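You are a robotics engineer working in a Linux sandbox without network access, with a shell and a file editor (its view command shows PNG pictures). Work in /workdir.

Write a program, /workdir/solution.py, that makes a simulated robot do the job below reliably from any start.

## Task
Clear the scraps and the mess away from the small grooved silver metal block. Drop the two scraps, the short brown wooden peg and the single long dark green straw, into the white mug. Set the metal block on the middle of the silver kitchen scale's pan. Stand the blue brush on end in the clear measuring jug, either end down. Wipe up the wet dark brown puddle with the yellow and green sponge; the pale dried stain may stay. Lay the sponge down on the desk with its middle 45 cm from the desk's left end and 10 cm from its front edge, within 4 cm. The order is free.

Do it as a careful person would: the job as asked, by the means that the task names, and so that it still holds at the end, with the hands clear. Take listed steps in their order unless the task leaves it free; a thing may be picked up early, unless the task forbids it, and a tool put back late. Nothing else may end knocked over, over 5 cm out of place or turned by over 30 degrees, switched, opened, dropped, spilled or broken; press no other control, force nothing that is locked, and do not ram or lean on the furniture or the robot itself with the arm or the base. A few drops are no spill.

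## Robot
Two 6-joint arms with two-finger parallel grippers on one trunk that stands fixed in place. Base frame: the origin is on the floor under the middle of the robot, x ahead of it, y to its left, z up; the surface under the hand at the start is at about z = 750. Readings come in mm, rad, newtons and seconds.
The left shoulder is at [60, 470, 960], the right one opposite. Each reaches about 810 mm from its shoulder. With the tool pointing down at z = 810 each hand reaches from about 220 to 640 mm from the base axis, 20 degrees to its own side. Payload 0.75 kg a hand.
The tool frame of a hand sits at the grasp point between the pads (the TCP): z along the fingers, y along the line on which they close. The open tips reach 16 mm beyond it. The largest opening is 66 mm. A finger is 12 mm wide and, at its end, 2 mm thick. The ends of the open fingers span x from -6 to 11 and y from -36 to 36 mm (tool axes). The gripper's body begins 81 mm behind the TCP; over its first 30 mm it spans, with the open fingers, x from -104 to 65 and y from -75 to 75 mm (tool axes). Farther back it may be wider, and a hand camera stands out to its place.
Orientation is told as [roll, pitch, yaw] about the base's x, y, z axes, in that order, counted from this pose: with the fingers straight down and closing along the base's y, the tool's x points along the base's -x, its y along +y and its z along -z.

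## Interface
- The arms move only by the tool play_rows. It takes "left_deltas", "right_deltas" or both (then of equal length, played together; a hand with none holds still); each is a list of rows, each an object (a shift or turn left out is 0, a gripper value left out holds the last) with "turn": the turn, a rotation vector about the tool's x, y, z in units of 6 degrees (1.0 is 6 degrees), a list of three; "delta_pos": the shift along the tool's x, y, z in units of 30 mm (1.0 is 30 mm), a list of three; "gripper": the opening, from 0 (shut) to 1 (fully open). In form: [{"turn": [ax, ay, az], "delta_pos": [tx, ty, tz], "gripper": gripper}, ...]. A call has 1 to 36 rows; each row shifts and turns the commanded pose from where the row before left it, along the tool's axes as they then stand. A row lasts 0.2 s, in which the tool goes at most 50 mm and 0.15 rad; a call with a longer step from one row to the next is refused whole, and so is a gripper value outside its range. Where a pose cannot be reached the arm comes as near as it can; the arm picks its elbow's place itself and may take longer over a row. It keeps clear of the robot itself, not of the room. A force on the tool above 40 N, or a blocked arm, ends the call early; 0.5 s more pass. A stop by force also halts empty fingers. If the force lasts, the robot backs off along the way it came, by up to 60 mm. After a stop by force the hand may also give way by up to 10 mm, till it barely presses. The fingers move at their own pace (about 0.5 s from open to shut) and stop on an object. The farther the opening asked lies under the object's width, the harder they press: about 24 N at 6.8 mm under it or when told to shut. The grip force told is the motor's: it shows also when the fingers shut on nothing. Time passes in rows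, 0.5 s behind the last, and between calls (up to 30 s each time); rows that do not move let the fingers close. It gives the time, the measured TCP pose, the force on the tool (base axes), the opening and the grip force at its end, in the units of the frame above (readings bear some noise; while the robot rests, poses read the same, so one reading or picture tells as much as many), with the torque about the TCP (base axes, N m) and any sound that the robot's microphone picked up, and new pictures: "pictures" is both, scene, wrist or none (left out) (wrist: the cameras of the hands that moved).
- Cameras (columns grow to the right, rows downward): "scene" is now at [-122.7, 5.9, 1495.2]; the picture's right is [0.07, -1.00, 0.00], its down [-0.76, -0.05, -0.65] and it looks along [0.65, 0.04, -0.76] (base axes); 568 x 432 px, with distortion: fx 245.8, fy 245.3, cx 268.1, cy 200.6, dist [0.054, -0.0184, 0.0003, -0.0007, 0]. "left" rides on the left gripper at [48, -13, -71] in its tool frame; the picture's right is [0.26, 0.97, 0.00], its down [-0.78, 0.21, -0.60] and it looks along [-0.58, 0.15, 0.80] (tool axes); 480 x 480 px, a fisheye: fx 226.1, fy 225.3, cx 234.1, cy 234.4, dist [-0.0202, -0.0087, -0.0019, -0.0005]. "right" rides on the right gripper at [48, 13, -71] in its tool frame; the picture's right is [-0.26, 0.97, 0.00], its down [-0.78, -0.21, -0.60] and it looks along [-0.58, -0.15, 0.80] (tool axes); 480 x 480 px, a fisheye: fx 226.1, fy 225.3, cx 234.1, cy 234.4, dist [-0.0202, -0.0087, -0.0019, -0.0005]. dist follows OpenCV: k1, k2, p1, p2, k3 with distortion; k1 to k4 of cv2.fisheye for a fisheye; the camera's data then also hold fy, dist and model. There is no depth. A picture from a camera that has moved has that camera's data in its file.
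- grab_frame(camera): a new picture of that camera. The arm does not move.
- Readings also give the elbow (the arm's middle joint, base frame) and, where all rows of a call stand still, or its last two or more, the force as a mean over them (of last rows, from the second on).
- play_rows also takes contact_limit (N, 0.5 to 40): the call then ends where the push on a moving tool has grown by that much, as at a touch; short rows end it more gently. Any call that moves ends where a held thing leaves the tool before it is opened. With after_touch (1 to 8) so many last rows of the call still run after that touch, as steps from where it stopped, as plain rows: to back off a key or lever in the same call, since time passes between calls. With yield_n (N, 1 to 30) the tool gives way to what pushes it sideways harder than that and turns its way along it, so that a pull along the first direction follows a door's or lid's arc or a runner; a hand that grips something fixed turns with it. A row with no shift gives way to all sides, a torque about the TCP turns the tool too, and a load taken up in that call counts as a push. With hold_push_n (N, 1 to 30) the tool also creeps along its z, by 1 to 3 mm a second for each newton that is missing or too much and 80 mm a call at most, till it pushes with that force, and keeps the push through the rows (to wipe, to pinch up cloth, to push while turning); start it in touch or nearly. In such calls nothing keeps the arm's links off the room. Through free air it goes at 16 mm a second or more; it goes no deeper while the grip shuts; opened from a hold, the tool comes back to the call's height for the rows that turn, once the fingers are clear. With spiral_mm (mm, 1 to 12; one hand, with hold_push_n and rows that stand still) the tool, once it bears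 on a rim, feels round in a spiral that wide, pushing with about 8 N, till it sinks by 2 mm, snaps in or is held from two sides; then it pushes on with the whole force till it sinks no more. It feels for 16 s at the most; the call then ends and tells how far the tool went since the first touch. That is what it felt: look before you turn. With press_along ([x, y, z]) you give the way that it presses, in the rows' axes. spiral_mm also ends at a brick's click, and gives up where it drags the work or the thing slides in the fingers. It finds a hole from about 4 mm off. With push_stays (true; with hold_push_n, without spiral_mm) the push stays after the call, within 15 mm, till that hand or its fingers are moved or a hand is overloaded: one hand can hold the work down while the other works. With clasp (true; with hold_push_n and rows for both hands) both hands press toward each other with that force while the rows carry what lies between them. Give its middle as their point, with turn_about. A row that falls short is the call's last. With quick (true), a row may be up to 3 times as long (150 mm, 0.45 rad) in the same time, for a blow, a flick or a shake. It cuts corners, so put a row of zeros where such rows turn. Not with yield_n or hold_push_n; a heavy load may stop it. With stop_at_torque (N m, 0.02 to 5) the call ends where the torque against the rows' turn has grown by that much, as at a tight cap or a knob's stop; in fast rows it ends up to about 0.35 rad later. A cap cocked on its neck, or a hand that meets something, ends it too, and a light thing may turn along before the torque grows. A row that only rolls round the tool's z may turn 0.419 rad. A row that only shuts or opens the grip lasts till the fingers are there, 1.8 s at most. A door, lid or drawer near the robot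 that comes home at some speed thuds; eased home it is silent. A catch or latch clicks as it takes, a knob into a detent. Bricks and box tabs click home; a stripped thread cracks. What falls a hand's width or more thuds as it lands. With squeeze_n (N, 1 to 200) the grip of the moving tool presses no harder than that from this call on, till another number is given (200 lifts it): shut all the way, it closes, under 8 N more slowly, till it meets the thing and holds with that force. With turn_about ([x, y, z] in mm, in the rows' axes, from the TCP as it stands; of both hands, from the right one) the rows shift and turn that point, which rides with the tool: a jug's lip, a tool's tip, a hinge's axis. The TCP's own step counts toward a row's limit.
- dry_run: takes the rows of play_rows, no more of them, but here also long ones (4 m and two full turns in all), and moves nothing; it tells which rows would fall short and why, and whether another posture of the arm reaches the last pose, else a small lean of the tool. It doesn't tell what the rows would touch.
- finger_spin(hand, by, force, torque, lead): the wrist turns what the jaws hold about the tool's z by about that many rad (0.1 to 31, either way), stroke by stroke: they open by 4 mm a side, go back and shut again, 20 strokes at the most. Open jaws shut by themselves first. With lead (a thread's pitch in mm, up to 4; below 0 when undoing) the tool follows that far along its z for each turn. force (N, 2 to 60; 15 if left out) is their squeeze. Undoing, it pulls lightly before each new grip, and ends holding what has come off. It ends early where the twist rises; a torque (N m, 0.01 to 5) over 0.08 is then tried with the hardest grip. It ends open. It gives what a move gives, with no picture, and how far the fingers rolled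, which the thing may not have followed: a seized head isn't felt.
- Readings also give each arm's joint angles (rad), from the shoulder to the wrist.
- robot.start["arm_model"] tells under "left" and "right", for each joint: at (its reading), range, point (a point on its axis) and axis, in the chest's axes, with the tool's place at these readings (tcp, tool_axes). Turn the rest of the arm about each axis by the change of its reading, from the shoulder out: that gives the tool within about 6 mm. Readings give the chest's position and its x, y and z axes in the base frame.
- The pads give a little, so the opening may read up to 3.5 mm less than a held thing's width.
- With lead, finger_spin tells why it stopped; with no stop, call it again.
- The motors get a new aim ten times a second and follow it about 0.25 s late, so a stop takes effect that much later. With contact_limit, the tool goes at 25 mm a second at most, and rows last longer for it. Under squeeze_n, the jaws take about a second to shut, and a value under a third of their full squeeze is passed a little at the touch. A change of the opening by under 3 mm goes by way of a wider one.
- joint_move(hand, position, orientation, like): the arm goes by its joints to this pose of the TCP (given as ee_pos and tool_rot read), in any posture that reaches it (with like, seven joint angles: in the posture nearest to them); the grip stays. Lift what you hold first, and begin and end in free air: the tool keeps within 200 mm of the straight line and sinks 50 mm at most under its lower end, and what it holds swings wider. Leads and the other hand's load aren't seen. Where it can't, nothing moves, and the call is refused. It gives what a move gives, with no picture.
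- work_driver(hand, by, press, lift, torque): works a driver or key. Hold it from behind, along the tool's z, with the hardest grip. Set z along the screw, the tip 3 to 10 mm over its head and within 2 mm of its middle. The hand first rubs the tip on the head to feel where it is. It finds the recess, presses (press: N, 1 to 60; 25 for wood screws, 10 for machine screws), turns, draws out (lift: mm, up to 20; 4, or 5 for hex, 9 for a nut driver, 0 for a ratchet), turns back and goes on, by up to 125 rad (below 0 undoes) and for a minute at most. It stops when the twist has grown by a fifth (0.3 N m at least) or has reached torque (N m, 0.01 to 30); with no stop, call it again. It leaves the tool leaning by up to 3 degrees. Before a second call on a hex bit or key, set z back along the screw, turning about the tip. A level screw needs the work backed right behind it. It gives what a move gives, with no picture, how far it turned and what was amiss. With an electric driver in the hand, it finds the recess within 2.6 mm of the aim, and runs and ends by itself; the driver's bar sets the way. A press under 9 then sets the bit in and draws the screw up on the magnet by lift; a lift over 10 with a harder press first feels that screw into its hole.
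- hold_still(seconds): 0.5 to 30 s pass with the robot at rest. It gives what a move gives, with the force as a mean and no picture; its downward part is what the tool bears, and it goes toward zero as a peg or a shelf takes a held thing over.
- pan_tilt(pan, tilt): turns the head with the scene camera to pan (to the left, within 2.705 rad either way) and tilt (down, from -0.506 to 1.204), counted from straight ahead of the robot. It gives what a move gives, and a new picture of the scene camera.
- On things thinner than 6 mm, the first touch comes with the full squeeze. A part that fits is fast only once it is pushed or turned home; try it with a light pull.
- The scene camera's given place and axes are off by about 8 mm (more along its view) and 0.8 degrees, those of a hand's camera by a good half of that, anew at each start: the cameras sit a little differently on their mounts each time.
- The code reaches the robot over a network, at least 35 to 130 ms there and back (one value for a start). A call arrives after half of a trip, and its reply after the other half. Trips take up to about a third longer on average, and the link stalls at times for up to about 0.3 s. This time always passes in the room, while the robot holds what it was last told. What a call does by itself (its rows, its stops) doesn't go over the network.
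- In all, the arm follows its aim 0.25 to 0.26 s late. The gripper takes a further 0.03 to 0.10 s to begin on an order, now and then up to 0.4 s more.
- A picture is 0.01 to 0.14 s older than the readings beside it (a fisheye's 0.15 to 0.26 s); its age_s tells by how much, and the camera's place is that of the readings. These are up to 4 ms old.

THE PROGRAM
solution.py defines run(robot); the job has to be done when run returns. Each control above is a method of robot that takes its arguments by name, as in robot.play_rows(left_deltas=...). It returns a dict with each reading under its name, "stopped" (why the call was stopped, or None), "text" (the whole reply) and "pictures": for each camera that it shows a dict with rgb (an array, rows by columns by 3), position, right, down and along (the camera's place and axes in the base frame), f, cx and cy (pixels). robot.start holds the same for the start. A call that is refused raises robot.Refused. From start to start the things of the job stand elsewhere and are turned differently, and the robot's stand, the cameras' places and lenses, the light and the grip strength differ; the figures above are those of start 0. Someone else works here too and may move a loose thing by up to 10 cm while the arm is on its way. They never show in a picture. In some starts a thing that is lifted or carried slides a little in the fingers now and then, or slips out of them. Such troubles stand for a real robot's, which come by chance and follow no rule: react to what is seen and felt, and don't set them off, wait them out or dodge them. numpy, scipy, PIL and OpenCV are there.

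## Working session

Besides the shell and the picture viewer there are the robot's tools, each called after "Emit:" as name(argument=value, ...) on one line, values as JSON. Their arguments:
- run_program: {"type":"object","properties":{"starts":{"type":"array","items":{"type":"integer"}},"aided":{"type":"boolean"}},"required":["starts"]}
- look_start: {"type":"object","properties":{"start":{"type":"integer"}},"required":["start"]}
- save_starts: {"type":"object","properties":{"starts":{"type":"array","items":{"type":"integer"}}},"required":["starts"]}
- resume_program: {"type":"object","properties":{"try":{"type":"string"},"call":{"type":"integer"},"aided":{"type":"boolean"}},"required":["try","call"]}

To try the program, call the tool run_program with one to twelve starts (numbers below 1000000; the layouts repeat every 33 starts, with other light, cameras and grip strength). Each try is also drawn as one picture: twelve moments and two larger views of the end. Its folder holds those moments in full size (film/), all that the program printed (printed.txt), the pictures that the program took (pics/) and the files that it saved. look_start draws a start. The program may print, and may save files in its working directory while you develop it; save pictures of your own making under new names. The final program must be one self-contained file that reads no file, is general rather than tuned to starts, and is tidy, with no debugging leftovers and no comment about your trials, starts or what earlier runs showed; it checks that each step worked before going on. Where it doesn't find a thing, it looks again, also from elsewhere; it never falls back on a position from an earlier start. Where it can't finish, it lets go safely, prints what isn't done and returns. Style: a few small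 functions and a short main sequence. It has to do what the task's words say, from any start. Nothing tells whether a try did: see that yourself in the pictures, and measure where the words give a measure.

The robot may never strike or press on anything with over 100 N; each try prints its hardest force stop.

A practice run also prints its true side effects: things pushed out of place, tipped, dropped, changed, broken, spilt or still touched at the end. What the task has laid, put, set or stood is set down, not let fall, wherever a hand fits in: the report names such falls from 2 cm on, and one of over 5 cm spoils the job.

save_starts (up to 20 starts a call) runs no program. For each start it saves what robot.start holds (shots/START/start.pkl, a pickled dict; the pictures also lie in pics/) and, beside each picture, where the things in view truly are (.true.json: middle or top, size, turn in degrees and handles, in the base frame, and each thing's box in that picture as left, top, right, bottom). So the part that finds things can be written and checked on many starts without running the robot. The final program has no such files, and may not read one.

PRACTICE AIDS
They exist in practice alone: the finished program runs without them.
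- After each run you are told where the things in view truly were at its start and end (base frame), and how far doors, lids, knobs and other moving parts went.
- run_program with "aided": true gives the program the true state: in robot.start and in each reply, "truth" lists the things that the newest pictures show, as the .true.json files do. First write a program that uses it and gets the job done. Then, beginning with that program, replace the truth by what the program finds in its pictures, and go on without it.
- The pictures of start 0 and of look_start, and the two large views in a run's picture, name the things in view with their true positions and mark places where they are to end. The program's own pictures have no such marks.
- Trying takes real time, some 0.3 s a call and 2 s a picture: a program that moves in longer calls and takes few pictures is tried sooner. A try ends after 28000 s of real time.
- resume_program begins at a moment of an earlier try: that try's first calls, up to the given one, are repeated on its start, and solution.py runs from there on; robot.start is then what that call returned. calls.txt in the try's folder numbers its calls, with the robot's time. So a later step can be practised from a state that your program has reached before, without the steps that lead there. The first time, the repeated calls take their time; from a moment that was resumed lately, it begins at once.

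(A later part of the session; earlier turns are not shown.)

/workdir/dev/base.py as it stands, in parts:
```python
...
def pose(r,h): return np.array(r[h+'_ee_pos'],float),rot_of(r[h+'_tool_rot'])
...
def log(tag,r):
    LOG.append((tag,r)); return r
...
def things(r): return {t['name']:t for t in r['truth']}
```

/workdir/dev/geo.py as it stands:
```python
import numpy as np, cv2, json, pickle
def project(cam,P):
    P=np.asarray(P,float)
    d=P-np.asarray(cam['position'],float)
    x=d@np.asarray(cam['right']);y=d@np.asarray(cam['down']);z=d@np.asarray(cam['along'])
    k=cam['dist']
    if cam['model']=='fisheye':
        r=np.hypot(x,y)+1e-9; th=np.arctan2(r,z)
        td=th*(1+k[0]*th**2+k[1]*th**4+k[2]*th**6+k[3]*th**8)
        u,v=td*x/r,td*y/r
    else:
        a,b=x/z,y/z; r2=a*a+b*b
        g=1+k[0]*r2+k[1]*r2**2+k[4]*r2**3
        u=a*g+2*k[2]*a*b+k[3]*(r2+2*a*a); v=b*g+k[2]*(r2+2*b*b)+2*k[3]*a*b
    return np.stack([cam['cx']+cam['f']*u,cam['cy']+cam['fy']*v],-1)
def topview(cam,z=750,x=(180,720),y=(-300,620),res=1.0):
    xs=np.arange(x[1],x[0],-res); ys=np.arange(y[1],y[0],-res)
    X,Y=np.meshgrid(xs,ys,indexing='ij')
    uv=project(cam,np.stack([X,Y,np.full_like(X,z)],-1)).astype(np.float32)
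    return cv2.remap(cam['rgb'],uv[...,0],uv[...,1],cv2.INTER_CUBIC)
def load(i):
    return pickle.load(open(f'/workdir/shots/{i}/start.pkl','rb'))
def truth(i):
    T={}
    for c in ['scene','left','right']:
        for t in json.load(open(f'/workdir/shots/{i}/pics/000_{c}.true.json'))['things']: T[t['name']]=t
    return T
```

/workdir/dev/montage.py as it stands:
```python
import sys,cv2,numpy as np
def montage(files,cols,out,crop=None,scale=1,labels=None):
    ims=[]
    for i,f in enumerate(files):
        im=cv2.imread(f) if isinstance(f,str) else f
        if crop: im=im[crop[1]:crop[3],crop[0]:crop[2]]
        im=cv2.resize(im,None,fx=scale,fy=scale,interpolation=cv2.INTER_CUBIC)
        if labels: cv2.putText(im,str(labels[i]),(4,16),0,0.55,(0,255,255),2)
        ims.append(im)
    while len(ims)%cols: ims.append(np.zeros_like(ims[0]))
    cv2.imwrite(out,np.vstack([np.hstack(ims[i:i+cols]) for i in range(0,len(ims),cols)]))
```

```bash
cd /workdir && cat > dev/kin.py <<'E'
import numpy as np
from scipy.spatial.transform import Rotation as Rot
class Kin:
    def __init__(s,start,h):
        m=start['arm_model'][h]; s.J=[i for i in range(7) if m['range'][i][1]>m['range'][i][0]]
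        c=np.array(start['chest position'])
        s.at=np.array(m['at'])[s.J]; s.pt=np.array(m['point'])[s.J]+c; s.ax=np.array(m['axis'])[s.J]; s.ax/=np.linalg.norm(s.ax,axis=1)[:,None]
        s.rng=np.array(m['range'])[s.J]; s.tcp=np.array(m['tcp'])+c; s.R=np.array(m['tool_axes']).T
        u,_,v=np.linalg.svd(s.R); s.R=u@v
    def fk(s,q):
        R=np.eye(3);t=np.zeros(3);A=[];P=[]
        for i in range(6):
            A.append(R@s.ax[i]);P.append(R@s.pt[i]+t)
            Ri=Rot.from_rotvec(s.ax[i]*(q[i]-s.at[i])).as_matrix()
            t=t+R@(s.pt[i]-Ri@s.pt[i]);R=R@Ri
        p=R@s.tcp+t;A=np.array(A);P=np.array(P)
        return p,R@s.R,np.vstack([np.cross(A,p-P).T,A.T])
    def ik(s,p,R,q):
        q=np.array(q,float)
        for _ in range(50):
            pp,RR,J=s.fk(q); e=np.r_[p-pp,200*Rot.from_matrix(R@RR.T).as_rotvec()]
            if np.linalg.norm(e)<0.01: break
            J=J*np.array([1,1,1,200,200,200])[:,None]
            q+=np.clip(np.linalg.solve(J.T@J+4*np.eye(6),J.T@e),-.3,.3)
        return q,np.linalg.norm(e)
E
cat > dev/chk2.py <<'E'
import sys; sys.path.insert(0,'dev')
from kin import *; from base import *
for st in (0,11):
    L=pickle.load(open(f'runs/004_start{st}/log.pkl','rb'))
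    K={h:Kin(L[0][1],h) for h in('left','right')}; last={}
    for tag,r in L:
        if 'cmd' not in r: continue
        h,p,R=r['cmd']; k=K[h]; q=np.array(r[h+'_joint angles'])[k.J]
        pm,Rm=pose(r,h); pf,Rf,_=k.fk(q)
        qm,_=k.ik(pm,Rm,q); qc,e=k.ik(p,R,q)
        if h=='left' or st==11: print(st,h,'fk-read',pf-pm,'cmd-meas mrad',((qc-qm)*1000).round().astype(int),'moved',((qc-last.get(h,qc))*1000).round().astype(int),'el %.2f'%q[2]); 
        last[h]=qc
E
python3 dev/chk2.py
```

```text
0 left fk-read [ 0.3 -0.1 -0.5] cmd-meas mrad [  2  10 -15  -6  -4   4] moved [0 0 0 0 0 0] el 2.04
0 left fk-read [ 0.  -0.  -0.2] cmd-meas mrad [  2  11 -11  -2   4   4] moved [1386  515 -378    1 -137 1386] el 1.66
0 left fk-read [0.1 0.1 0.2] cmd-meas mrad [ 0 11  7 -1 -6  3] moved [  0  17  64   0 -80   0] el 1.70
0 left fk-read [ 0.8 -0.  -0.4] cmd-meas mrad [-1 12  7 -2 -8  4] moved [   0   58  115    0 -174    0] el 1.81
0 left fk-read [-0.  -0.2 -0.2] cmd-meas mrad [-1 10  7 -2 -6  2] moved [  0  36  42   0 -78   0] el 1.86
0 left fk-read [ 0.5 -0.2  0. ] cmd-meas mrad [ -2 -24  -5   3   2 -13] moved [   0  -36  -41   -1   78 -785] el 1.83
0 left fk-read [-0.2 -0.  -0.4] cmd-meas mrad [ -3   8  12   3 -11 -10] moved [  0  36  42   0 -78   0] el 1.85
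0 left fk-read [-0.   0.2 -0.5] cmd-meas mrad [  0 -21  -7   5   4 -13] moved [  94  -52  -19   -1   71 -691] el 1.85
0 left fk-read [ 0.1  0.2 -0.5] cmd-meas mrad [ -1  12   6   6  -5 -11] moved [  0  37  42   0 -78   0] el 1.88
0 left fk-read [ 0.2  0.1 -0.6] cmd-meas mrad [ 3  6 -3  6 -1 -9] moved [  62   36 -215    0  179 -723] el 1.68
0 left fk-read [ 0.5 -0.3 -0. ] cmd-meas mrad [ 1  9  9  5 -7 -4] moved [  0  29  47   0 -76   0] el 1.71
0 left fk-read [-0.3  0.   0.3] cmd-meas mrad [-5  1 -6  4  1  0] moved [ -72   -5 -117    2  121 3069] el 1.61
0 left fk-read [ 0.2 -0.2 -0.3] cmd-meas mrad [-7  8 10  5 -8 -5] moved [  0  26  50   0 -76   0] el 1.64
0 left fk-read [ 0.3  0.1 -0.1] cmd-meas mrad [  2   7  -8   2  -6 -11] moved [   44   102   -67    -1   -34 -1526] el 1.59
0 left fk-read [-0.1  0.2 -0.6] cmd-meas mrad [ 1  8  6  2 -7 -6] moved [  0  34  37   0 -70   0] el 1.62
0 left fk-read [ 0.1 -0.1 -0. ] cmd-meas mrad [  4 -11   9   2  -6  -1] moved [  4 -17  85   0 -68   4] el 1.70
0 left fk-read [ 0.2 -0.  -0.4] cmd-meas mrad [ 3  6  9  3 -9  0] moved [  0  43  25   0 -69   0] el 1.72
0 left fk-read [-0.1 -0.4  0.2] cmd-meas mrad [ 3  3 -6  5  0  3] moved [  37  121 -516    0  395   37] el 1.23
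0 left fk-read [ 0.2 -0.3  0.3] cmd-meas mrad [  1   3  15   4 -12  -1] moved [  0  22  48   0 -70   0] el 1.25
0 left fk-read [ 0.4 -0.3  0.3] cmd-meas mrad [  1 -32  13   7 -16  -6] moved [  27 -164  412 -102 -589   92] el 1.66
0 left fk-read [0.6 0.1 0.5] cmd-meas mrad [ 0  8  7 11 -8 -6] moved [  0  43  25  -9 -67  11] el 1.70
0 left fk-read [ 0.2 -0.1 -0.4] cmd-meas mrad [ -9 -23   6  18   9 -22] moved [ -86 -531  312  202  129 -476] el 2.01
0 left fk-read [-0.1 -0.3 -0. ] cmd-meas mrad [-3  6  8 12 -4 -9] moved [  0  34  52   9 -85 -12] el 2.06
0 left fk-read [ 0.5  0.1 -0.1] cmd-meas mrad [ 2  8 -9  1 11 -3] moved [  49  445 -729 -136 1061  112] el 1.35
0 left fk-read [ 0.2 -0.1  0.1] cmd-meas mrad [ 1  6  9  2 -2 -3] moved [  0  18  56   0 -74   3] el 1.38
0 left fk-read [ 0.4  0.5 -0.4] cmd-meas mrad [-11 -18  12   5  -5 -15] moved [-334 -718  885   35 -515 -336] el 2.27
0 left fk-read [ 0.2 -0.1  0. ] cmd-meas mrad [ -7  10   7   4  -2 -11] moved [  0  42  55   0 -97   0] el 2.33
0 left fk-read [-0.3 -0.1 -0.1] cmd-meas mrad [ 3  8 -8  0  3  7] moved [ 174  419 -509    1   89 1221] el 1.83
0 left fk-read [0.6 0.2 0.3] cmd-meas mrad [-3 10  8  3 -5 -9] moved [  0  36  42   0 -78   0] el 1.86
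0 left fk-read [-0.3 -0.1 -0.2] cmd-meas mrad [ 10   6 -14 -10   4  11] moved [-1386  -626   157    -1   468 -1385] el 2.04
11 right fk-read [-0.   0.  -0.1] cmd-meas mrad [ 26  -4  -3 -17   8  21] moved [0 0 0 0 0 0] el 1.94
11 left fk-read [-0.1 -0.4  0.3] cmd-meas mrad [ 5  6 -3 -7  0  7] moved [0 0 0 0 0 0] el 2.03
11 left fk-read [-0.6 -0.5 -0.1] cmd-meas mrad [ 3  1 -2  3 -1  1] moved [1385  514 -377    1 -136 1385] el 1.65
11 left fk-read [-0.  -0.1  0.1] cmd-meas mrad [  0  -1  15   4 -10  -3] moved [  0  17  64   0 -80   0] el 1.70
11 left fk-read [-0.1 -0.2  0. ] cmd-meas mrad [  1   2  17   4 -15  -3] moved [   0   58  115    0 -174    0] el 1.81
11 left fk-read [ 0.  -0.1  0. ] cmd-meas mrad [  0   4  12   4 -13  -2] moved [  0  36  42   0 -78   0] el 1.85
11 left fk-read [ 0.2 -0.3  0.4] cmd-meas mrad [  0 -29  -4   8   1  -6] moved [   0  -36  -42   -1   78 -785] el 1.83
11 left fk-read [ 0.2  0.1 -0.4] cmd-meas mrad [ -1   4  14   8 -13  -7] moved [  0  36  42   0 -78   0] el 1.85
11 left fk-read [-0.1  0.1 -0.2] cmd-meas mrad [ -1 -31   0  12  -2 -15] moved [  94  -52  -19    0   71 -691] el 1.85
11 left fk-read [-0.   0.2 -0.5] cmd-meas mrad [ -2   9   6  12  -6 -10] moved [  0  37  42   0 -78   0] el 1.88
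11 left fk-read [ 0.3  0.4 -0. ] cmd-meas mrad [ -2   3  -5   9  -2 -10] moved [  63   36 -215    0  179 -723] el 1.68
11 left fk-read [-0.3  0.2 -0.2] cmd-meas mrad [-1  8  5  7 -5 -6] moved [  0  29  47   0 -76   0] el 1.72
11 left fk-read [-0.4  0.1 -0.5] cmd-meas mrad [-6 -5 -3 11 -2 -4] moved [ -72   -5 -116    1  121 3069] el 1.61
11 left fk-read [ 0.2 -0.  -0.6] cmd-meas mrad [ -5   6   9  10 -13  -8] moved [  0  26  50   0 -76   0] el 1.65
11 left fk-read [ 0.4 -0.1 -0.3] cmd-meas mrad [  2   5  -9   9  -2 -14] moved [   44   102   -68    -1   -34 -1527] el 1.59
11 left fk-read [-0.  -0.  -0.1] cmd-meas mrad [ 1  5 10  9 -9 -8] moved [  0  34  37   0 -70   0] el 1.61
11 left fk-read [-0.1  0.  -0.2] cmd-meas mrad [  3 -12  11  10 -10  -6] moved [  4 -17  85   0 -68   4] el 1.70
11 left fk-read [ 0.2 -0.1  0.1] cmd-meas mrad [ 3  9  3  9 -6 -4] moved [  0  43  25   0 -69   0] el 1.73
11 left fk-read [ 0.2 -0.2 -0.3] cmd-meas mrad [ 2  3  2 11 -6  0] moved [  37  122 -516    0  395   37] el 1.22
11 left fk-read [ 0.1  0.4 -0.4] cmd-meas mrad [  1  -2  25  10 -20  -1] moved [  0  22  48   0 -70   0] el 1.24
11 left fk-read [-0.4  0.  -0.7] cmd-meas mrad [  5 -35  18   4 -22   5] moved [  27 -164  413 -102 -589   92] el 1.66
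11 left fk-read [ 0.6  0.2 -0.4] cmd-meas mrad [  3   1  13   8 -16   1] moved [  0  43  25  -9 -67  11] el 1.69
11 left fk-read [-0.  -0.1 -0.3] cmd-meas mrad [ -3 -28   8  11   5  -8] moved [ -86 -531  312  202  129 -477] el 2.01
11 left fk-read [-0.2 -0.3  0.2] cmd-meas mrad [-1  8  0  6 -2 -4] moved [  0  34  52   9 -85 -12] el 2.06
11 left fk-read [ 0.1 -0.3  0.9] cmd-meas mrad [  1   6 -11   6   9  -2] moved [  49  445 -729 -136 1061  113] el 1.35
11 left fk-read [-0.  -0.2 -0.1] cmd-meas mrad [-1  3  9  9 -6 -3] moved [  0  18  56   0 -74   3] el 1.38
11 left fk-read [-0.1 -0.1  0.2] cmd-meas mrad [-11 -20  10   7  -1 -11] moved [-334 -717  885   35 -515 -337] el 2.27
11 left fk-read [-0.2  0.  -0.3] cmd-meas mrad [-6  9  7  8 -1 -6] moved [  0  42  55   0 -97   0] el 2.33
11 left fk-read [ 0.2 -0.1  0.2] cmd-meas mrad [ 2  8 -6  9 -3  6] moved [ 175  419 -508    1   89 1222] el 1.83
11 left fk-read [ 0.3 -0.1  0.1] cmd-meas mrad [  1   5   9   8 -11   2] moved [  0  36  42   0 -78   0] el 1.86
11 left fk-read [ 0.2 -0.2  0. ] cmd-meas mrad [  9   6 -14 -11   9  12] moved [-1385  -625   157    -1   468 -1385] el 2.04
11 right fk-read [ 0.1 -0.3 -0.2] cmd-meas mrad [  5  27 -33  -2  19  -2] moved [ 899 1159 -997    0 -161  113] el 0.98
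11 right fk-read [ 0.2 -0.6 -1. ] cmd-meas mrad [ 3 19 -1 -3  1  0] moved [  0   3  78   0 -81   0] el 1.02
11 right fk-read [-0.4  0.3  0.2] cmd-meas mrad [  3  18 -12   0   1  -9] moved [  45  104 -101    0   -3 -216] el 0.93
11 right fk-read [-0.2  0.1 -0.2] cmd-meas mrad [ 3 13  9  0 -8 -4] moved [  0  13  61   0 -73   0] el 0.97
11 right fk-read [-0.1 -0.2 -0.1] cmd-meas mrad [ 2 16  5 -2 -4 -1] moved [   0   11   30    0  -41 -523] el 1.00
11 right fk-read [-0.4  0.  -0.2] cmd-meas mrad [ 3 18  2 -2 -3  2] moved [  0  24  41   0 -65   0] el 1.05
11 right fk-read [ 0.4 -0.3 -0.2] cmd-meas mrad [  2 -28 -11  -1   5  10] moved [   0  -48 -131    1  179 1571] el 0.93
11 right fk-read [ 0.  -0.1 -0.1] cmd-meas mrad [  2 -12  -5   0   3   7] moved [  0  13  61   0 -73   0] el 0.98
11 right fk-read [-0.1  0.1  0.1] cmd-meas mrad [  1 -26  -3   1   1  -1] moved [   40   -42    99   -18  -406 -1001] el 1.08
11 right fk-read [-0.2  0.4  0.6] cmd-meas mrad [ 1 -1 11  0 -8  0] moved [  0  24  42  -1 -66   1] el 1.11
```

```bash
cd /workdir && cat > dev/chk3.py <<'E'
import sys; sys.path.insert(0,'dev')
from montage import *; from base import *
ims=[];lab=[]
for st in (2,5,7,11,12):
    L=pickle.load(open(f'runs/004_start{st}/log.pkl','rb'))
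    P=[list(r['pictures'].values())[0]['rgb'][...,::-1].copy() for t,r in L[2:] if r.get('pictures') and 'cmd' in r]
    for k in (2,7,16): ims.append(P[k]); lab.append(f'{st}:{k}')
ims=[ims[i*3+j] for j in range(3) for i in range(5)];lab=[lab[i*3+j] for j in range(3) for i in range(5)]
montage(ims,5,'view/a.png',labels=lab,scale=0.8)
E
python3 dev/chk3.py
```

```text
(no output)
```

View /workdir/view/a.png

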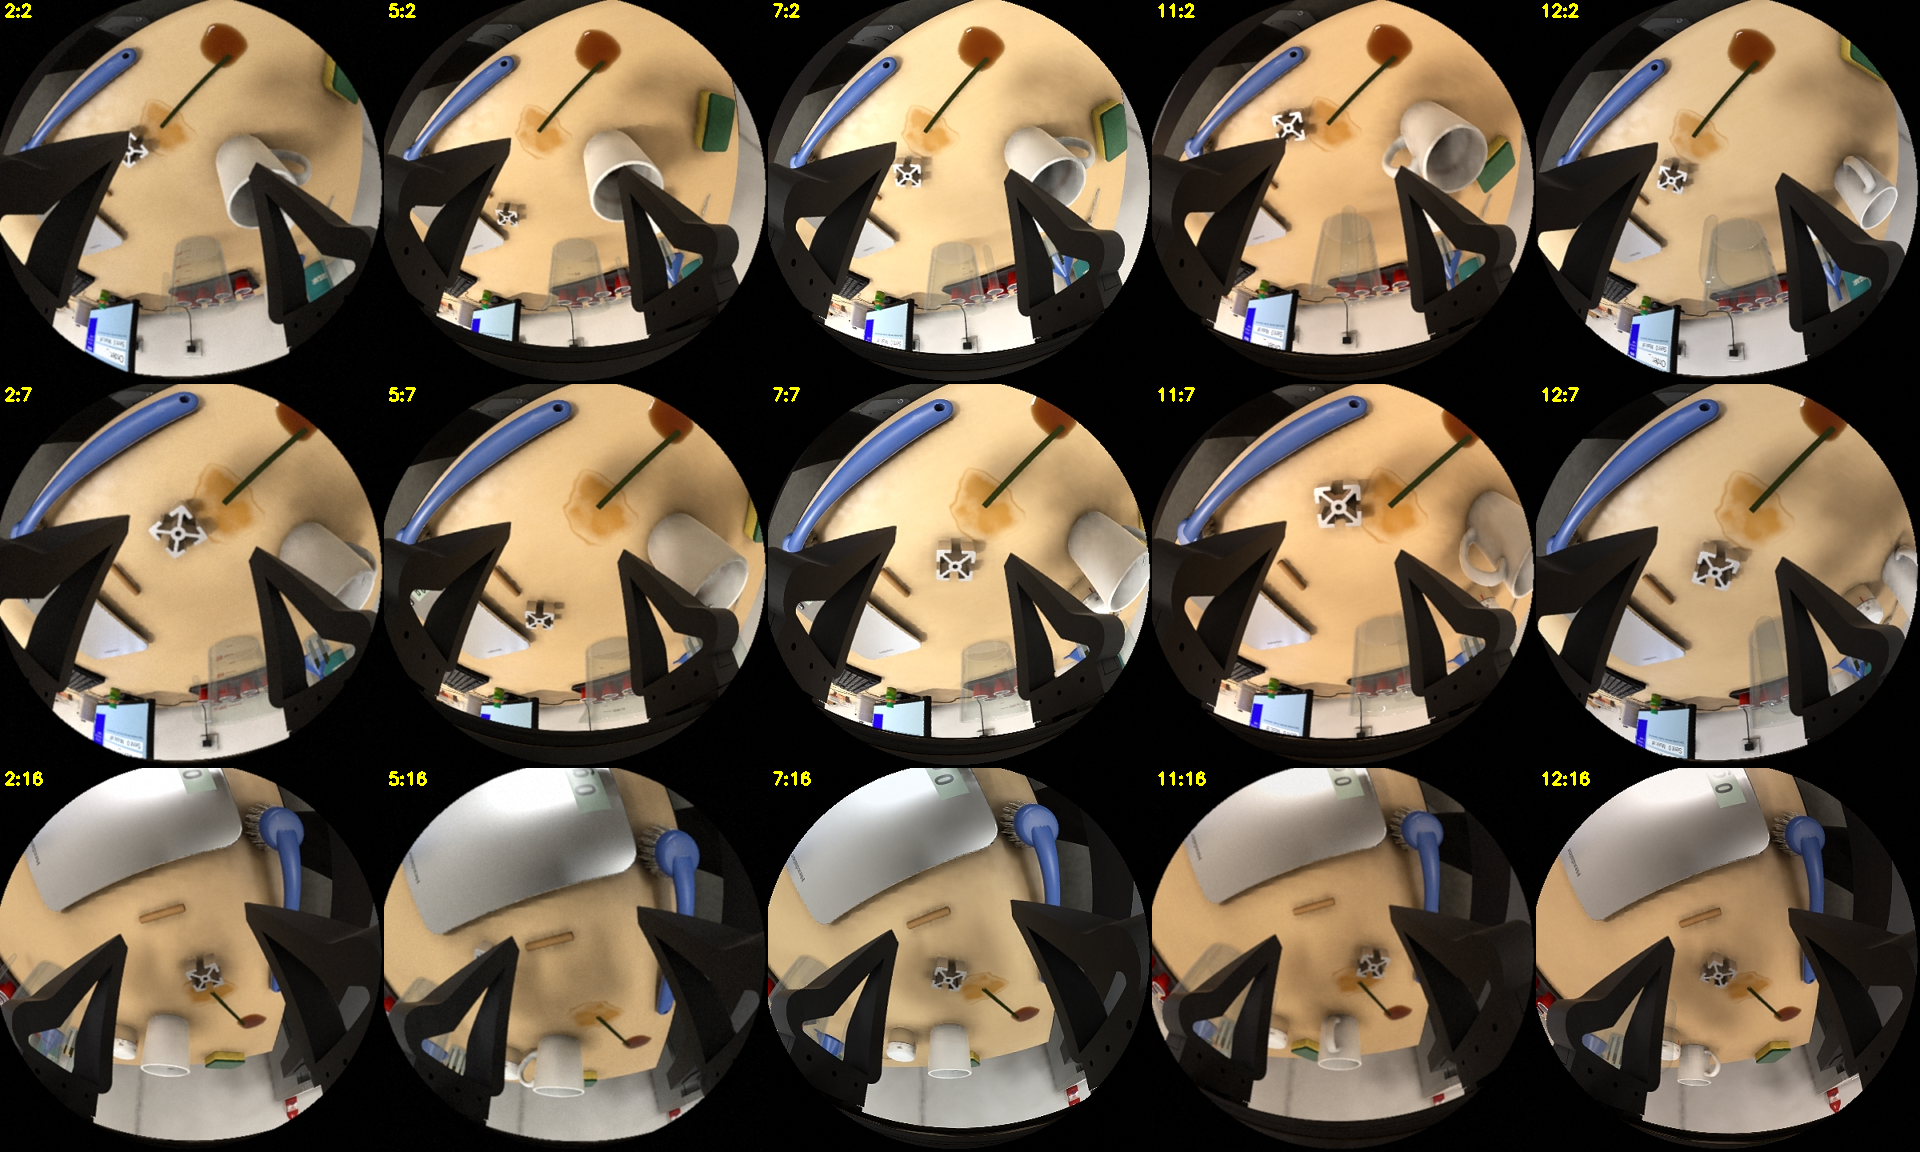

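```bash
cd /workdir && cat > dev/chk4.py <<'E'
import sys; sys.path.insert(0,'dev')
from montage import *; from base import *
L=pickle.load(open(f'runs/004_start0/log.pkl','rb'))
P=[list(r['pictures'].values())[0]['rgb'][...,::-1].copy() for t,r in L[2:] if r.get('pictures') and 'cmd' in r]
im=cv2.resize(P[1][0:260],None,fx=4,fy=4,interpolation=cv2.INTER_CUBIC)
for x in range(0,480,20): cv2.putText(im,str(x),(x*4,12),0,.4,(0,255,0)); cv2.line(im,(x*4+2,14),(x*4+2,24),(0,255,0))
for y in range(0,260,20): cv2.putText(im,str(y),(0,y*4+6),0,.4,(0,255,0)); cv2.line(im,(26,y*4+2),(36,y*4+2),(0,255,0))
cv2.imwrite('view/a.png',im)
E
python3 dev/chk4.py
```

```text
(no output)
```

View /workdir/view/a.png

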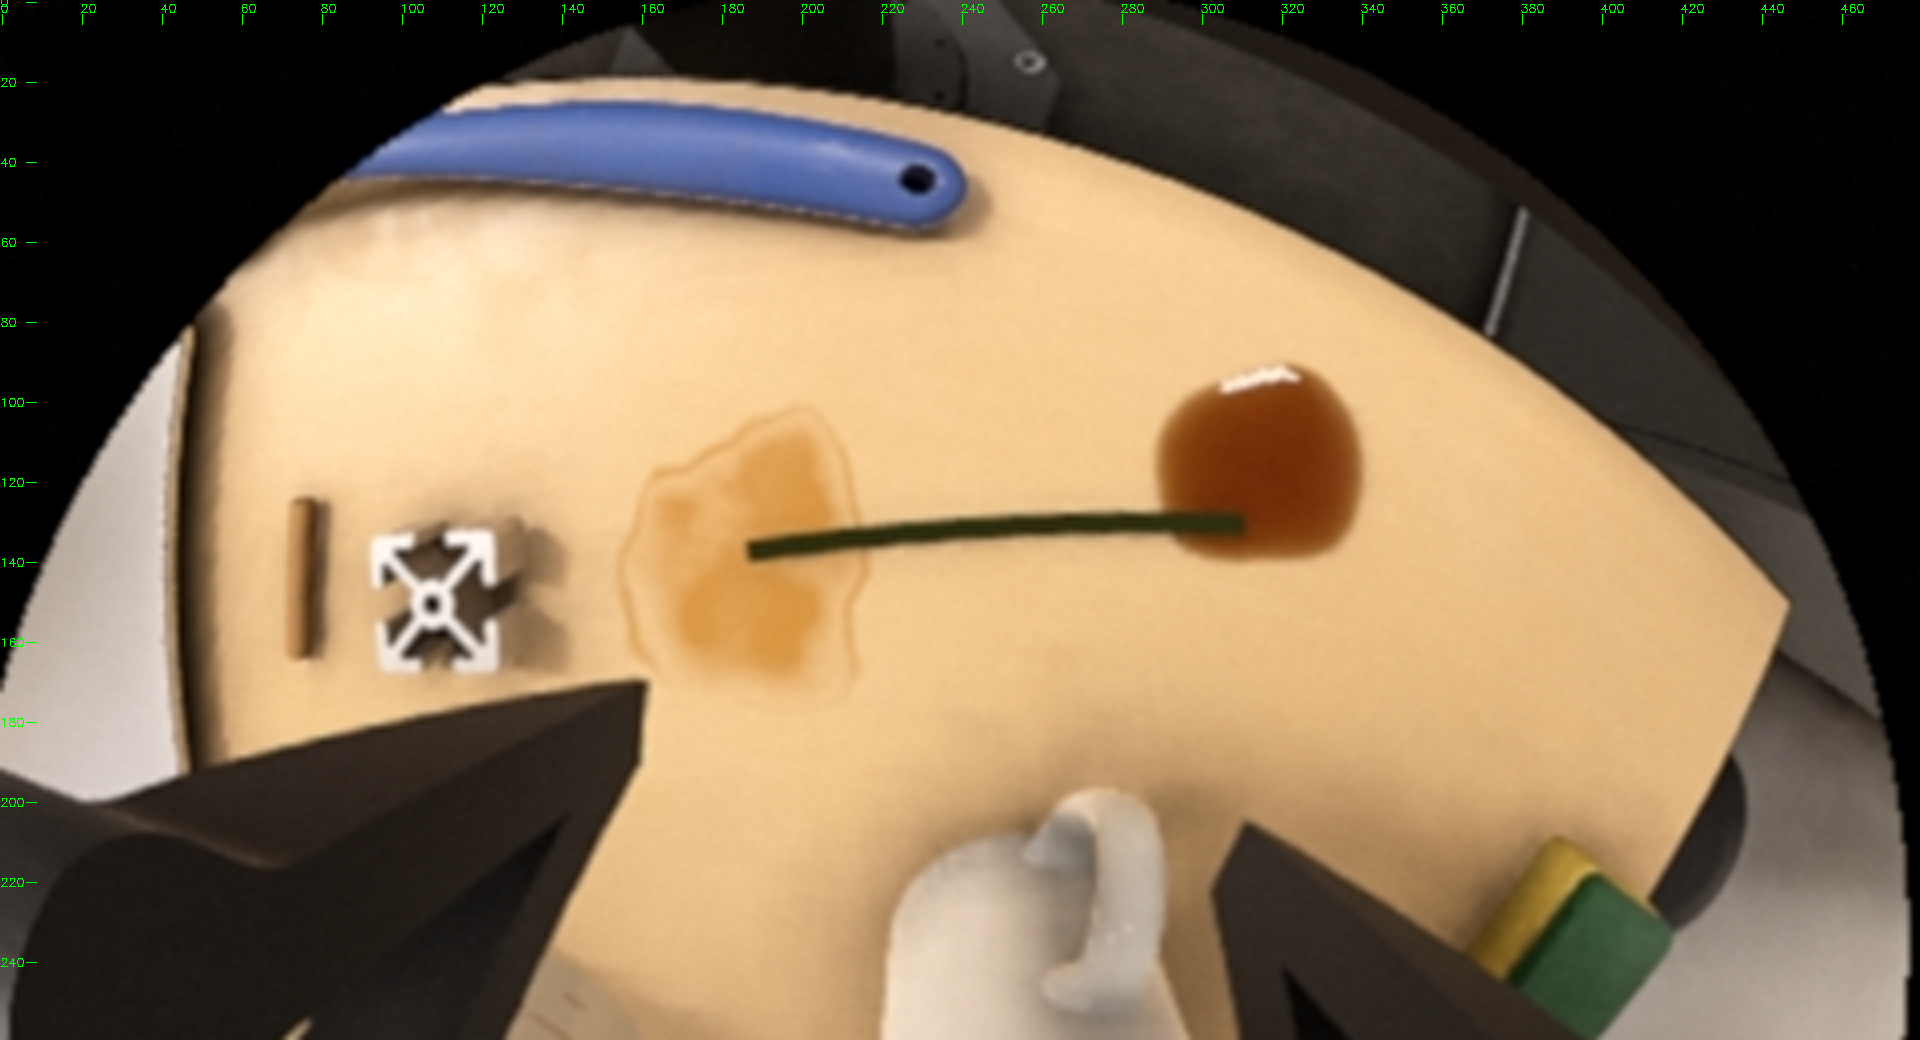

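```bash
cd /workdir && cat > dev/align.py <<'E'
import sys; sys.path.insert(0,'/workdir/dev')
from geo import *; from base import *
from scipy.optimize import least_squares
from scipy.ndimage import map_coordinates, gaussian_filter
def moved(c,x):
    c=dict(c); Q=Rot.from_rotvec(np.radians(x[3:6])).as_matrix()
    c['position']=c['position']+x[:3]
    for k in('right','down','along'): c[k]=Q@c[k]
    return c
def rays(c,uv):
    uv=np.asarray(uv,float); a=(uv[...,0]-c['cx'])/c['f']; b=(uv[...,1]-c['cy'])/c['fy']; rd=np.hypot(a,b)+1e-9; k=c['dist']; th=rd.copy()
    for _ in range(8): th=rd/(1+k[0]*th**2+k[1]*th**4+k[2]*th**6+k[3]*th**8)
    s=np.sin(th)/rd
    return (a*s)[...,None]*c['right']+(b*s)[...,None]*c['down']+np.cos(th)[...,None]*c['along']
def hit(c,uv,z):
    d=rays(c,uv); return c['position']+d*((z-c['position'][2])/d[...,2])[...,None]
def feat(rgb):
    l=np.log(rgb.astype(float)+12); return np.stack([l[...,0]-l[...,2],l[...,0]-l[...,1],0.35*l.mean(-1)],-1)
def fingers(c,hand):
    m=np.zeros((480,480),np.uint8)
    for p in ([(172,155),(175,200),(100,420),(0,420),(0,175)],[(310,190),(285,225),(315,430),(480,430),(480,265)]):
        p=np.array(p)
        if hand=='right': p[:,0]=470-p[:,0]
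        cv2.fillPoly(m,[p],1)
    yy,xx=np.mgrid[:480,:480]; m[np.hypot(xx-c['cx'],yy-c['cy'])>228]=1; m[430:]=1
    return m
def make_ref():
    L=pickle.load(open(f'/workdir/runs/004_start0/log.pkl','rb'))
    c=[r['pictures']['left'] for t,r in L[2:] if 'left' in r.get('pictures',{})][1]
    px=lambda *p:(np.array(p,float)+.5)/4-.5
    u=np.array([np.cos(np.radians(110)),np.sin(np.radians(110))])
    def res(x):
        k=moved(c,x)
        a,b=hit(k,px((749,551),(1244,523)),753)[:,:2]; p,q=hit(k,px((302,498),(299,657)),754)[:,:2]
        return np.r_[(a+b)/2-[319,218],(b-a)@[u[1],-u[0]],(p+q)/2-[364,25],p[1]-q[1],hit(k,px((432,604)),770)[0,:2]-[362,82],.5*(hit(k,px((1790,601)),750)[0,:2]-[210,500]),
            hit(k,px((640,77),(1040,130),(1490,335)),750)[:,0]-210,.3*(hit(k,px((1730,752),(1650,897)),750)[:,1]-500),.5*(hit(k,px((180,340),(166,560),(176,770)),768)[:,1]+25)],(np.linalg.norm(a-b),np.linalg.norm(p-q))
    s=least_squares(lambda x:res(x)[0],np.zeros(6)); print(s.x,res(s.x))
    return moved(c,s.x)
def scale_ref():
    pass
if __name__=='__main__':
    c=make_ref(); pickle.dump(c,open('dev/ref.pkl','wb'))
    cv2.imwrite('view/a.png',topview(c,z=751,x=(180,480),y=(-60,540),res=.5)[...,::-1])
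E
python3 dev/align.py
```

```text
[10.5  7.9  0.3  0.6  2.9  0.8] (array([-2.1,  0.7, -0.3, -0.4, -0.7, -1.4, -0.9,  0.4,  0.7,  0.7,  2. ,  0.8,  0.3,  0.5, -0.3, -1.8,  0.2, -0.1]), (np.float64(123.97981471308155), np.float64(49.581213541128186)))
```

```bash
cd /workdir && cat > dev/align2.py <<'E'
import sys; sys.path.insert(0,'/workdir/dev')
from align import *
from scipy.spatial import cKDTree
# edge model (start-0 desk frame): points, tangents, channel, sign
def seg(a,b,n,z): 
    t=np.linspace(0,1,n)[:,None]; a=np.r_[a,z];b=np.r_[b,z]; return a+t*(b-a),np.tile((b-a)/np.linalg.norm(b-a),(n,1))
def contour_from_ref():
    c=pickle.load(open('/workdir/dev/ref.pkl','rb'))
    im=topview(c,z=751,x=(240,330),y=(230,330),res=.25).astype(float)
    m=(im[...,1]<125).astype(np.uint8); m=cv2.morphologyEx(m,cv2.MORPH_OPEN,cv2.getStructuringElement(2,(41,41)))
    k=max(cv2.findContours(m,0,1)[0],key=len)[:,0].astype(float); k=gaussian_filter(k,(6,0),mode='wrap')
    P=np.c_[330-k[:,1]*.25,330-k[:,0]*.25,np.full(len(k),751)]; T=np.roll(P,-3,0)-np.roll(P,3,0); T/=np.linalg.norm(T,axis=1)[:,None]
    return P[::20],T[::20]
PUD=contour_from_ref()
def rect(c,yaw,sx,sy,z,n,inset=0.):
    a=np.radians(yaw);u=np.array([np.cos(a),np.sin(a)]);v=np.array([-u[1],u[0]]);c=np.array(c[:2],float);o=[]
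    for (d,e,s,t) in((u,v,sx,sy),(v,-u,sy,sx),(-u,-v,sx,sy),(-v,u,sy,sx)):
        o.append(seg(c+d*s/2-e*(t/2-inset),c+d*s/2+e*(t/2-inset),n,z))
    return o
def model(T,o):
    M=[]
    def add(ps,w,kind): M.append((ps[0],ps[1],np.full(len(ps[0]),w),np.full(len(ps[0]),kind)))
    sh=lambda ps:(ps[0]+o,ps[1])
    add(sh(seg((210,490),(210,-250),60,750)),1,0); add(sh(seg((220,500),(600,500),30,750)),1,0)
    for s in rect((380,-110),0,220,170,768,14,14): add(sh(s),1,0)
    add(sh(PUD),.7,2)
    u=np.array([np.cos(np.radians(110)),np.sin(np.radians(110))]); add(sh(seg([319,218]-u*55,[319,218]+u*30,14,753)),1,1)
    e=np.array([319,218])-u*61; v=np.array([u[1],-u[0]]); add(sh(seg(e-v*.5,e+v*.5,5,754)),1,3)
    b=T['aluminium offcut']
    for s in rect(b['centre'],b['yaw'],38,38,770,2,5): add(s,2,4)
    s=T['sponge']; k=np.array(s['corners'])[:,:2]; d=k[1]-k[0]; L=np.linalg.norm(d)
    for s in rect(s['centre'],np.degrees(np.arctan2(d[1],d[0])),*((90,60) if L>75 else (60,90)),782,5,12): add(s,.5,5)
    return [np.concatenate([m[i] for m in M]) for i in range(4)]
def solve(c,hand,T,o,x0=None):
    P,Tg,W,K=model(T,o); rgb=c['rgb'].astype(float); l=np.log(rgb+12)
    ch={0:l[...,0]-l[...,2],1:l[...,0],2:l[...,1],3:l[...,0],4:l[...,2],5:l[...,1]-l[...,0]}
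    bad=fingers(c,hand); x=np.zeros(6) if x0 is None else x0
    for it,R in enumerate((26,18,12,7,4,3,2.5)):
        k=moved(c,x); uv=project(k,P); t=project(k,P+Tg)-uv; t/=np.linalg.norm(t,axis=1)[:,None]; n=np.c_[-t[:,1],t[:,0]]
        ok=(uv>2).all(1)&(uv<477).all(1); ok[ok]&=bad[uv[ok,1].astype(int),uv[ok,0].astype(int)]==0
        if it<3: ok&=(K!=4)&(K!=3)
        s=np.arange(-R,R+.01,.25); S=uv[:,None]+s[None,:,None]*n[:,None]; off=np.zeros(len(P)); st=np.zeros(len(P))
        for kind in ch:
            i=K==kind; im=gaussian_filter(ch[kind],.8)
            f=lambda d:map_coordinates(im,[(S[i]+d*n[i,None])[...,1],(S[i]+d*n[i,None])[...,0]],order=1)
            g=np.minimum(f(5),f(-5))-f(0) if kind==1 else np.abs(f(1)-f(-1))
            if kind==1: g=gaussian_filter(g,(0,4))
            g=g*(1-map_coordinates(bad.astype(float),[S[i][...,1],S[i][...,0]],order=0,cval=1))
            j=g.argmax(1); off[i]=s[j]; st[i]=g.max(1)*((j>0)&(j<len(s)-1))
        ok&=st>.12; tgt=uv+off[:,None]*n
        f=lambda x:np.r_[(((project(moved(c,x),P[ok])-tgt[ok])*n[ok]).sum(1)*W[ok]),x[:3]/(4 if it<2 else 30),x[3:]/10]
        r=least_squares(f,x,loss='cauchy',f_scale=max(.4,R/8)); x=r.x
    e=np.abs(r.fun[:-6]); cov=np.linalg.inv(r.jac.T@r.jac)
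    return x,(e<.8).sum(),len(e),np.sqrt(np.diag(cov))*.4
if __name__=='__main__':
    out=[]
    for d in sys.argv[1:]:
        L=pickle.load(open(f'runs/{d}/log.pkl','rb')); T=things(L[0][1]); o=np.array(T['desk front strip']['top'])-[340,-450,750]
        for t,r in L[2:]:
            if 'cmd' not in r or not r.get('pictures'): continue
            h=r['cmd'][0]; c=r['pictures'][h]; x,g,n,sd=solve(c,h,T,o)
            p,R=pose(r,h); Q=Rot.from_rotvec(np.radians(x[3:])).as_matrix(); dt=c['position']+x[:3]+Q@(p-c['position'])-p
            q=np.array(r[h+'_joint angles']); az=-q[0] if h=='left' else q[0]; A=Rot.from_euler('z',-az).as_matrix()
            out.append((d,h,q,p,R,x,dt,g,n,sd))
            if '-q' not in d: print(d[4:],h[0],'roll%5.0f'%np.degrees(q[6]),'tcp(rad,tan,z)',A@dt,'rot',A@x[3:],'tool',R.T@dt,g,n,'sd',sd[[0,2,3]].round(1))
    pickle.dump(out,open('dev/poses.pkl','wb'))
E
time python3 dev/align2.py 004_start0 004_start2 004_start11
```

```text
start0 l roll   45 tcp(rad,tan,z) [-7.  14.1 -1.3] rot [-2.   1.   0.8] tool [-4.9 15.   1.2] 99 117 sd [2.1 0.4 0.1]
start0 l roll   45 tcp(rad,tan,z) [-3.7 14.1 -0.4] rot [-2.3  1.7  1.1] tool [-7.3 12.6  0.4] 92 100 sd [1.6 0.3 0.1]
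start0 l roll    1 tcp(rad,tan,z) [-0.2  9.5  1. ] rot [-1.3  2.3  1. ] tool [ 0.1  9.5 -1. ] 67 84 sd [0.8 0.3 0.1]
start0 l roll  -39 tcp(rad,tan,z) [-2.   6.7  0.9] rot [-1.1  2.3  1. ] tool [ 5.8  3.9 -0.9] 98 128 sd [1.  0.5 0.1]
start0 l roll  -81 tcp(rad,tan,z) [-2.3  5.5  0.6] rot [-1.2  2.6  0.9] tool [ 5.8 -1.4 -0.6] 85 101 sd [0.8 0.3 0.1]
start0 l roll   95 tcp(rad,tan,z) [-5.4  9.7  1.6] rot [-0.7  2.   0.7] tool [-10.1   4.5  -1.6] 86 99 sd [0.7 0.4 0.1]
start0 l roll    8 tcp(rad,tan,z) [22.9 23.3 10.3] rot [-8.2  8.3  2.3] tool [-25.9  20.  -10.1] 57 69 sd [1.7 0.7 0.2]
start0 l roll    8 tcp(rad,tan,z) [11.9 14.7 10.6] rot [-6.3  6.3  2.2] tool [-13.8  13.  -10.5] 49 66 sd [1.1 0.4 0.2]
start0 l roll   10 tcp(rad,tan,z) [6.2 9.6 8.6] rot [-1.3  5.3  1.5] tool [-7.8  8.5 -8.5] 54 63 sd [0.8 0.4 0.2]
start0 l roll   16 tcp(rad,tan,z) [-2.3 12.  -1.8] rot [-1.6  2.3  1.3] tool [ 0.5 12.2  1.8] 35 44 sd [0.5 0.4 0.2]
start0 l roll  -12 tcp(rad,tan,z) [-11.7   0.7  23.5] rot [0.9 4.2 0.7] tool [  0.5  -0.9 -26.3] 59 72 sd [1.9 0.9 0.2]
start0 l roll   -6 tcp(rad,tan,z) [-0.2  8.7  1.9] rot [-1.2  2.4  0.7] tool [ 1.6  8.6 -1.4] 130 152 sd [0.7 0.3 0.1]
start0 l roll  -25 tcp(rad,tan,z) [1.3 7.  0.1] rot [-1.9  2.7  1.3] tool [ 1.7  6.9 -0.1] 101 132 sd [0.8 0.5 0.1]
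start0 l roll   45 tcp(rad,tan,z) [-4.3 14.1 -0.5] rot [-2.3  1.6  1.2] tool [-7.  13.   0.5] 95 102 sd [1.4 0.2 0.1]
start0 r roll   13 tcp(rad,tan,z) [-35.7 -16.5  25.1] rot [ 6.8 -7.5 -0.4] tool [ 31.3 -24.2 -24.7] 49 74 sd [2.  0.7 0.6]
start0 r roll    1 tcp(rad,tan,z) [-11.1  -5.8  20.7] rot [ 5.1 -0.3  0.5] tool [ 11.1  -6.1 -20.6] 41 56 sd [1.  0.5 0.1]
start0 r roll  -30 tcp(rad,tan,z) [-6.7 -1.6 10.4] rot [ 1.9  0.8 -0.8] tool [  6.7   1.9 -10.3] 94 115 sd [0.6 0.3 0.1]
start0 r roll   60 tcp(rad,tan,z) [-5.   6.  20.1] rot [ 4.1 -1.2  1. ] tool [  7.7  -1.9 -20. ] 43 71 sd [1.1 0.4 0.2]
start0 r roll    3 tcp(rad,tan,z) [-15.7   9.   13.3] rot [ 1.6 -1.9 -0.7] tool [ 10.9   8.2 -17.8] 29 34 sd [0.8 0.4 0.1]
start2 l roll   45 tcp(rad,tan,z) [ 1.2 13.9 -5.1] rot [-1.   0.7  1.1] tool [-10.6   9.    5.1] 111 121 sd [2.3 0.4 0.2]
start2 l roll   45 tcp(rad,tan,z) [ 2.2 11.  -3.7] rot [-1.   0.8  1.1] tool [-9.4  6.2  3.7] 88 101 sd [1.1 0.2 0.1]
start2 l roll    0 tcp(rad,tan,z) [ 6.7  4.1 -3.4] rot [-0.2  1.2  1. ] tool [-6.6  4.1  3.5] 62 80 sd [0.8 0.4 0.1]
start2 l roll  -39 tcp(rad,tan,z) [ 4.7 -1.4 -2. ] rot [0.  0.8 1.1] tool [-4.5  1.8  2.1] 102 128 sd [0.8 0.5 0.1]
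start2 l roll  -81 tcp(rad,tan,z) [ 1.1 -1.8 -2.7] rot [-1.   0.8  1. ] tool [-2.   0.8  2.7] 86 102 sd [0.9 0.4 0.1]
start2 l roll   95 tcp(rad,tan,z) [-0.9 10.8 -2.3] rot [-0.3  1.5  0.8] tool [-10.8   0.    2.3] 87 98 sd [0.7 0.5 0.1]
start2 l roll    8 tcp(rad,tan,z) [32.5 19.9  6.4] rot [-7.5  7.2  2.6] tool [-34.8  15.6  -6. ] 54 71 sd [1.  0.4 0.2]
start2 l roll    8 tcp(rad,tan,z) [25.7  9.3  8.5] rot [-5.7  6.2  2.7] tool [-26.8   5.8  -8.1] 55 64 sd [2.  0.3 0.2]
start2 l roll   10 tcp(rad,tan,z) [ 7.   5.9 -3.9] rot [-0.2  1.   0.8] tool [-7.8  4.6  4. ] 59 66 sd [0.9 0.5 0.2]
start2 l roll   16 tcp(rad,tan,z) [ 7.6  4.9 -4.3] rot [0.1 0.4 0.8] tool [-6.3  3.3  7. ] 37 42 sd [0.5 0.4 0.2]
start2 l roll  -12 tcp(rad,tan,z) [-0.5 -5.9 23.3] rot [1.4 3.3 1.1] tool [-10.4  -5.8 -20.8] 51 71 sd [2.2 0.8 0.3]
start2 l roll   -6 tcp(rad,tan,z) [ 5.9  4.8 -3.4] rot [-0.   1.2  0.6] tool [-6.2  5.3  1.4] 138 149 sd [0.6 0.3 0.1]
start2 l roll  -25 tcp(rad,tan,z) [ 7.5  2.  -3. ] rot [-0.9  1.6  1.1] tool [-6.   5.   3.2] 97 127 sd [0.8 0.7 0.1]
start2 l roll   45 tcp(rad,tan,z) [ 2.6 11.1 -3.7] rot [-0.9  1.   1.1] tool [-9.7  6.   3.8] 86 100 sd [1.4 0.3 0.1]
start2 r roll   12 tcp(rad,tan,z) [-12.4 -13.4  11.4] rot [ 4.5 -7.7 -1.5] tool [  9.3 -15.8 -11.3] 51 73 sd [2.  0.7 0.6]
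start2 r roll    0 tcp(rad,tan,z) [16.2 -8.6  5.8] rot [ 4.6  0.9 -1.1] tool [-16.2  -8.6  -5.7] 41 49 sd [0.8 0.4 0.1]
start2 r roll  -30 tcp(rad,tan,z) [ 8.8  4.7 -4.3] rot [ 0.6 -0.8 -1.3] tool [-10.   -0.3   4.2] 86 109 sd [0.7 0.4 0.1]
start2 r roll   60 tcp(rad,tan,z) [ 2.9 -2.4  2.9] rot [ 1.9 -3.3  0.2] tool [-3.5  1.2 -3. ] 45 72 sd [0.7 0.3 0.1]
start2 r roll    3 tcp(rad,tan,z) [ 9.1  3.2 -2.2] rot [ 0.7 -1.6 -1.1] tool [-7.8  3.6  4.9] 36 45 sd [0.5 0.3 0.1]
start11 l roll   45 tcp(rad,tan,z) [-0.4  0.1  5.5] rot [-3.5 -2.6 -0. ] tool [ 0.2  0.4 -5.5] 115 127 sd [1.5 0.3 0.1]
start11 l roll   45 tcp(rad,tan,z) [ 2.3 -1.5  6.2] rot [-3.5 -2.2  0.6] tool [-0.6 -2.7 -6.2] 93 105 sd [1.3 0.3 0.1]
start11 l roll    0 tcp(rad,tan,z) [ 2.3 -6.6  6.6] rot [-2.2 -2.3  0.3] tool [-2.3 -6.6 -6.7] 80 99 sd [0.5 0.4 0.1]
start11 l roll  -39 tcp(rad,tan,z) [ 2.  -8.5  7. ] rot [-2.3 -2.6  0.5] tool [-6.9 -5.2 -7. ] 94 125 sd [0.8 0.5 0.1]
start11 l roll  -81 tcp(rad,tan,z) [ 1.8 -7.9  7.2] rot [-3.  -2.6  0.2] tool [-8.1  0.6 -7.3] 81 105 sd [0.8 0.4 0.1]
start11 l roll   95 tcp(rad,tan,z) [ 3.2 -5.8  7.5] rot [-2.3 -1.6 -0.2] tool [ 6.  -2.7 -7.6] 95 107 sd [0.6 0.3 0.1]
start11 l roll    8 tcp(rad,tan,z) [30.8  9.7 19.6] rot [-10.6   4.    2.1] tool [-31.9   5.7 -19.4] 50 67 sd [1.7 0.5 0.2]
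start11 l roll    8 tcp(rad,tan,z) [18.9  2.7 18.9] rot [-9.9  1.9  2. ] tool [-19.3   0.3 -18.7] 46 64 sd [1.  0.4 0.1]
start11 l roll   10 tcp(rad,tan,z) [10.9 -8.7 17.3] rot [-2.2  0.8  0.9] tool [ -9.3 -10.3 -17.3] 55 66 sd [1.9 0.5 0.2]
start11 l roll   16 tcp(rad,tan,z) [ 3.4 -8.2  9.4] rot [-1.3 -2.2  0.8] tool [-4.9 -8.6 -8.3] 36 42 sd [0.7 0.4 0.2]
start11 l roll  -12 tcp(rad,tan,z) [10.9 -9.8 44.2] rot [-1.1  3.   3.2] tool [-30.   -7.9 -34.8] 47 68 sd [2.7 1.2 0.4]
start11 l roll   -6 tcp(rad,tan,z) [ 3.4 -8.4  3.7] rot [-3.  -2.4 -0.3] tool [-2.7 -8.  -5. ] 135 149 sd [0.7 0.4 0.1]
start11 l roll  -25 tcp(rad,tan,z) [ 2.  -6.2  4.6] rot [-3.1 -2.2  0.9] tool [-4.5 -4.7 -4.6] 92 128 sd [0.9 0.6 0.1]
start11 l roll   45 tcp(rad,tan,z) [ 2.2 -1.6  5.5] rot [-3.4 -2.1  0.6] tool [-0.5 -2.7 -5.5] 94 101 sd [1.2 0.2 0.1]
start11 r roll   12 tcp(rad,tan,z) [-25.  -14.5  24.2] rot [ 5.  -8.6 -0.7] tool [ 20.8 -19.4 -24.7] 52 79 sd [2.1 0.7 0.6]
start11 r roll    0 tcp(rad,tan,z) [  9.6 -10.4  22.5] rot [ 5.5  0.5 -0.1] tool [-10.  -10.4 -22.4] 60 71 sd [0.9 0.4 0.1]
start11 r roll  -30 tcp(rad,tan,z) [1.9 7.8 5.8] rot [-0.3 -1.3 -0.4] tool [-5.6  5.7 -5.7] 98 120 sd [0.8 0.4 0.1]
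start11 r roll   60 tcp(rad,tan,z) [-2.3  2.7 16. ] rot [ 1.9 -3.5  1. ] tool [  3.6  -0.8 -16. ] 46 77 sd [1.2 0.5 0.2]
start11 r roll    3 tcp(rad,tan,z) [ 0.9 10.7  9. ] rot [-0.5 -2.1 -0.7] tool [-3.5 10.7 -8.3] 34 39 sd [1.3 0.7 0.2]
real	0m13.318s
user	0m13.182s
sys	0m0.284s
```

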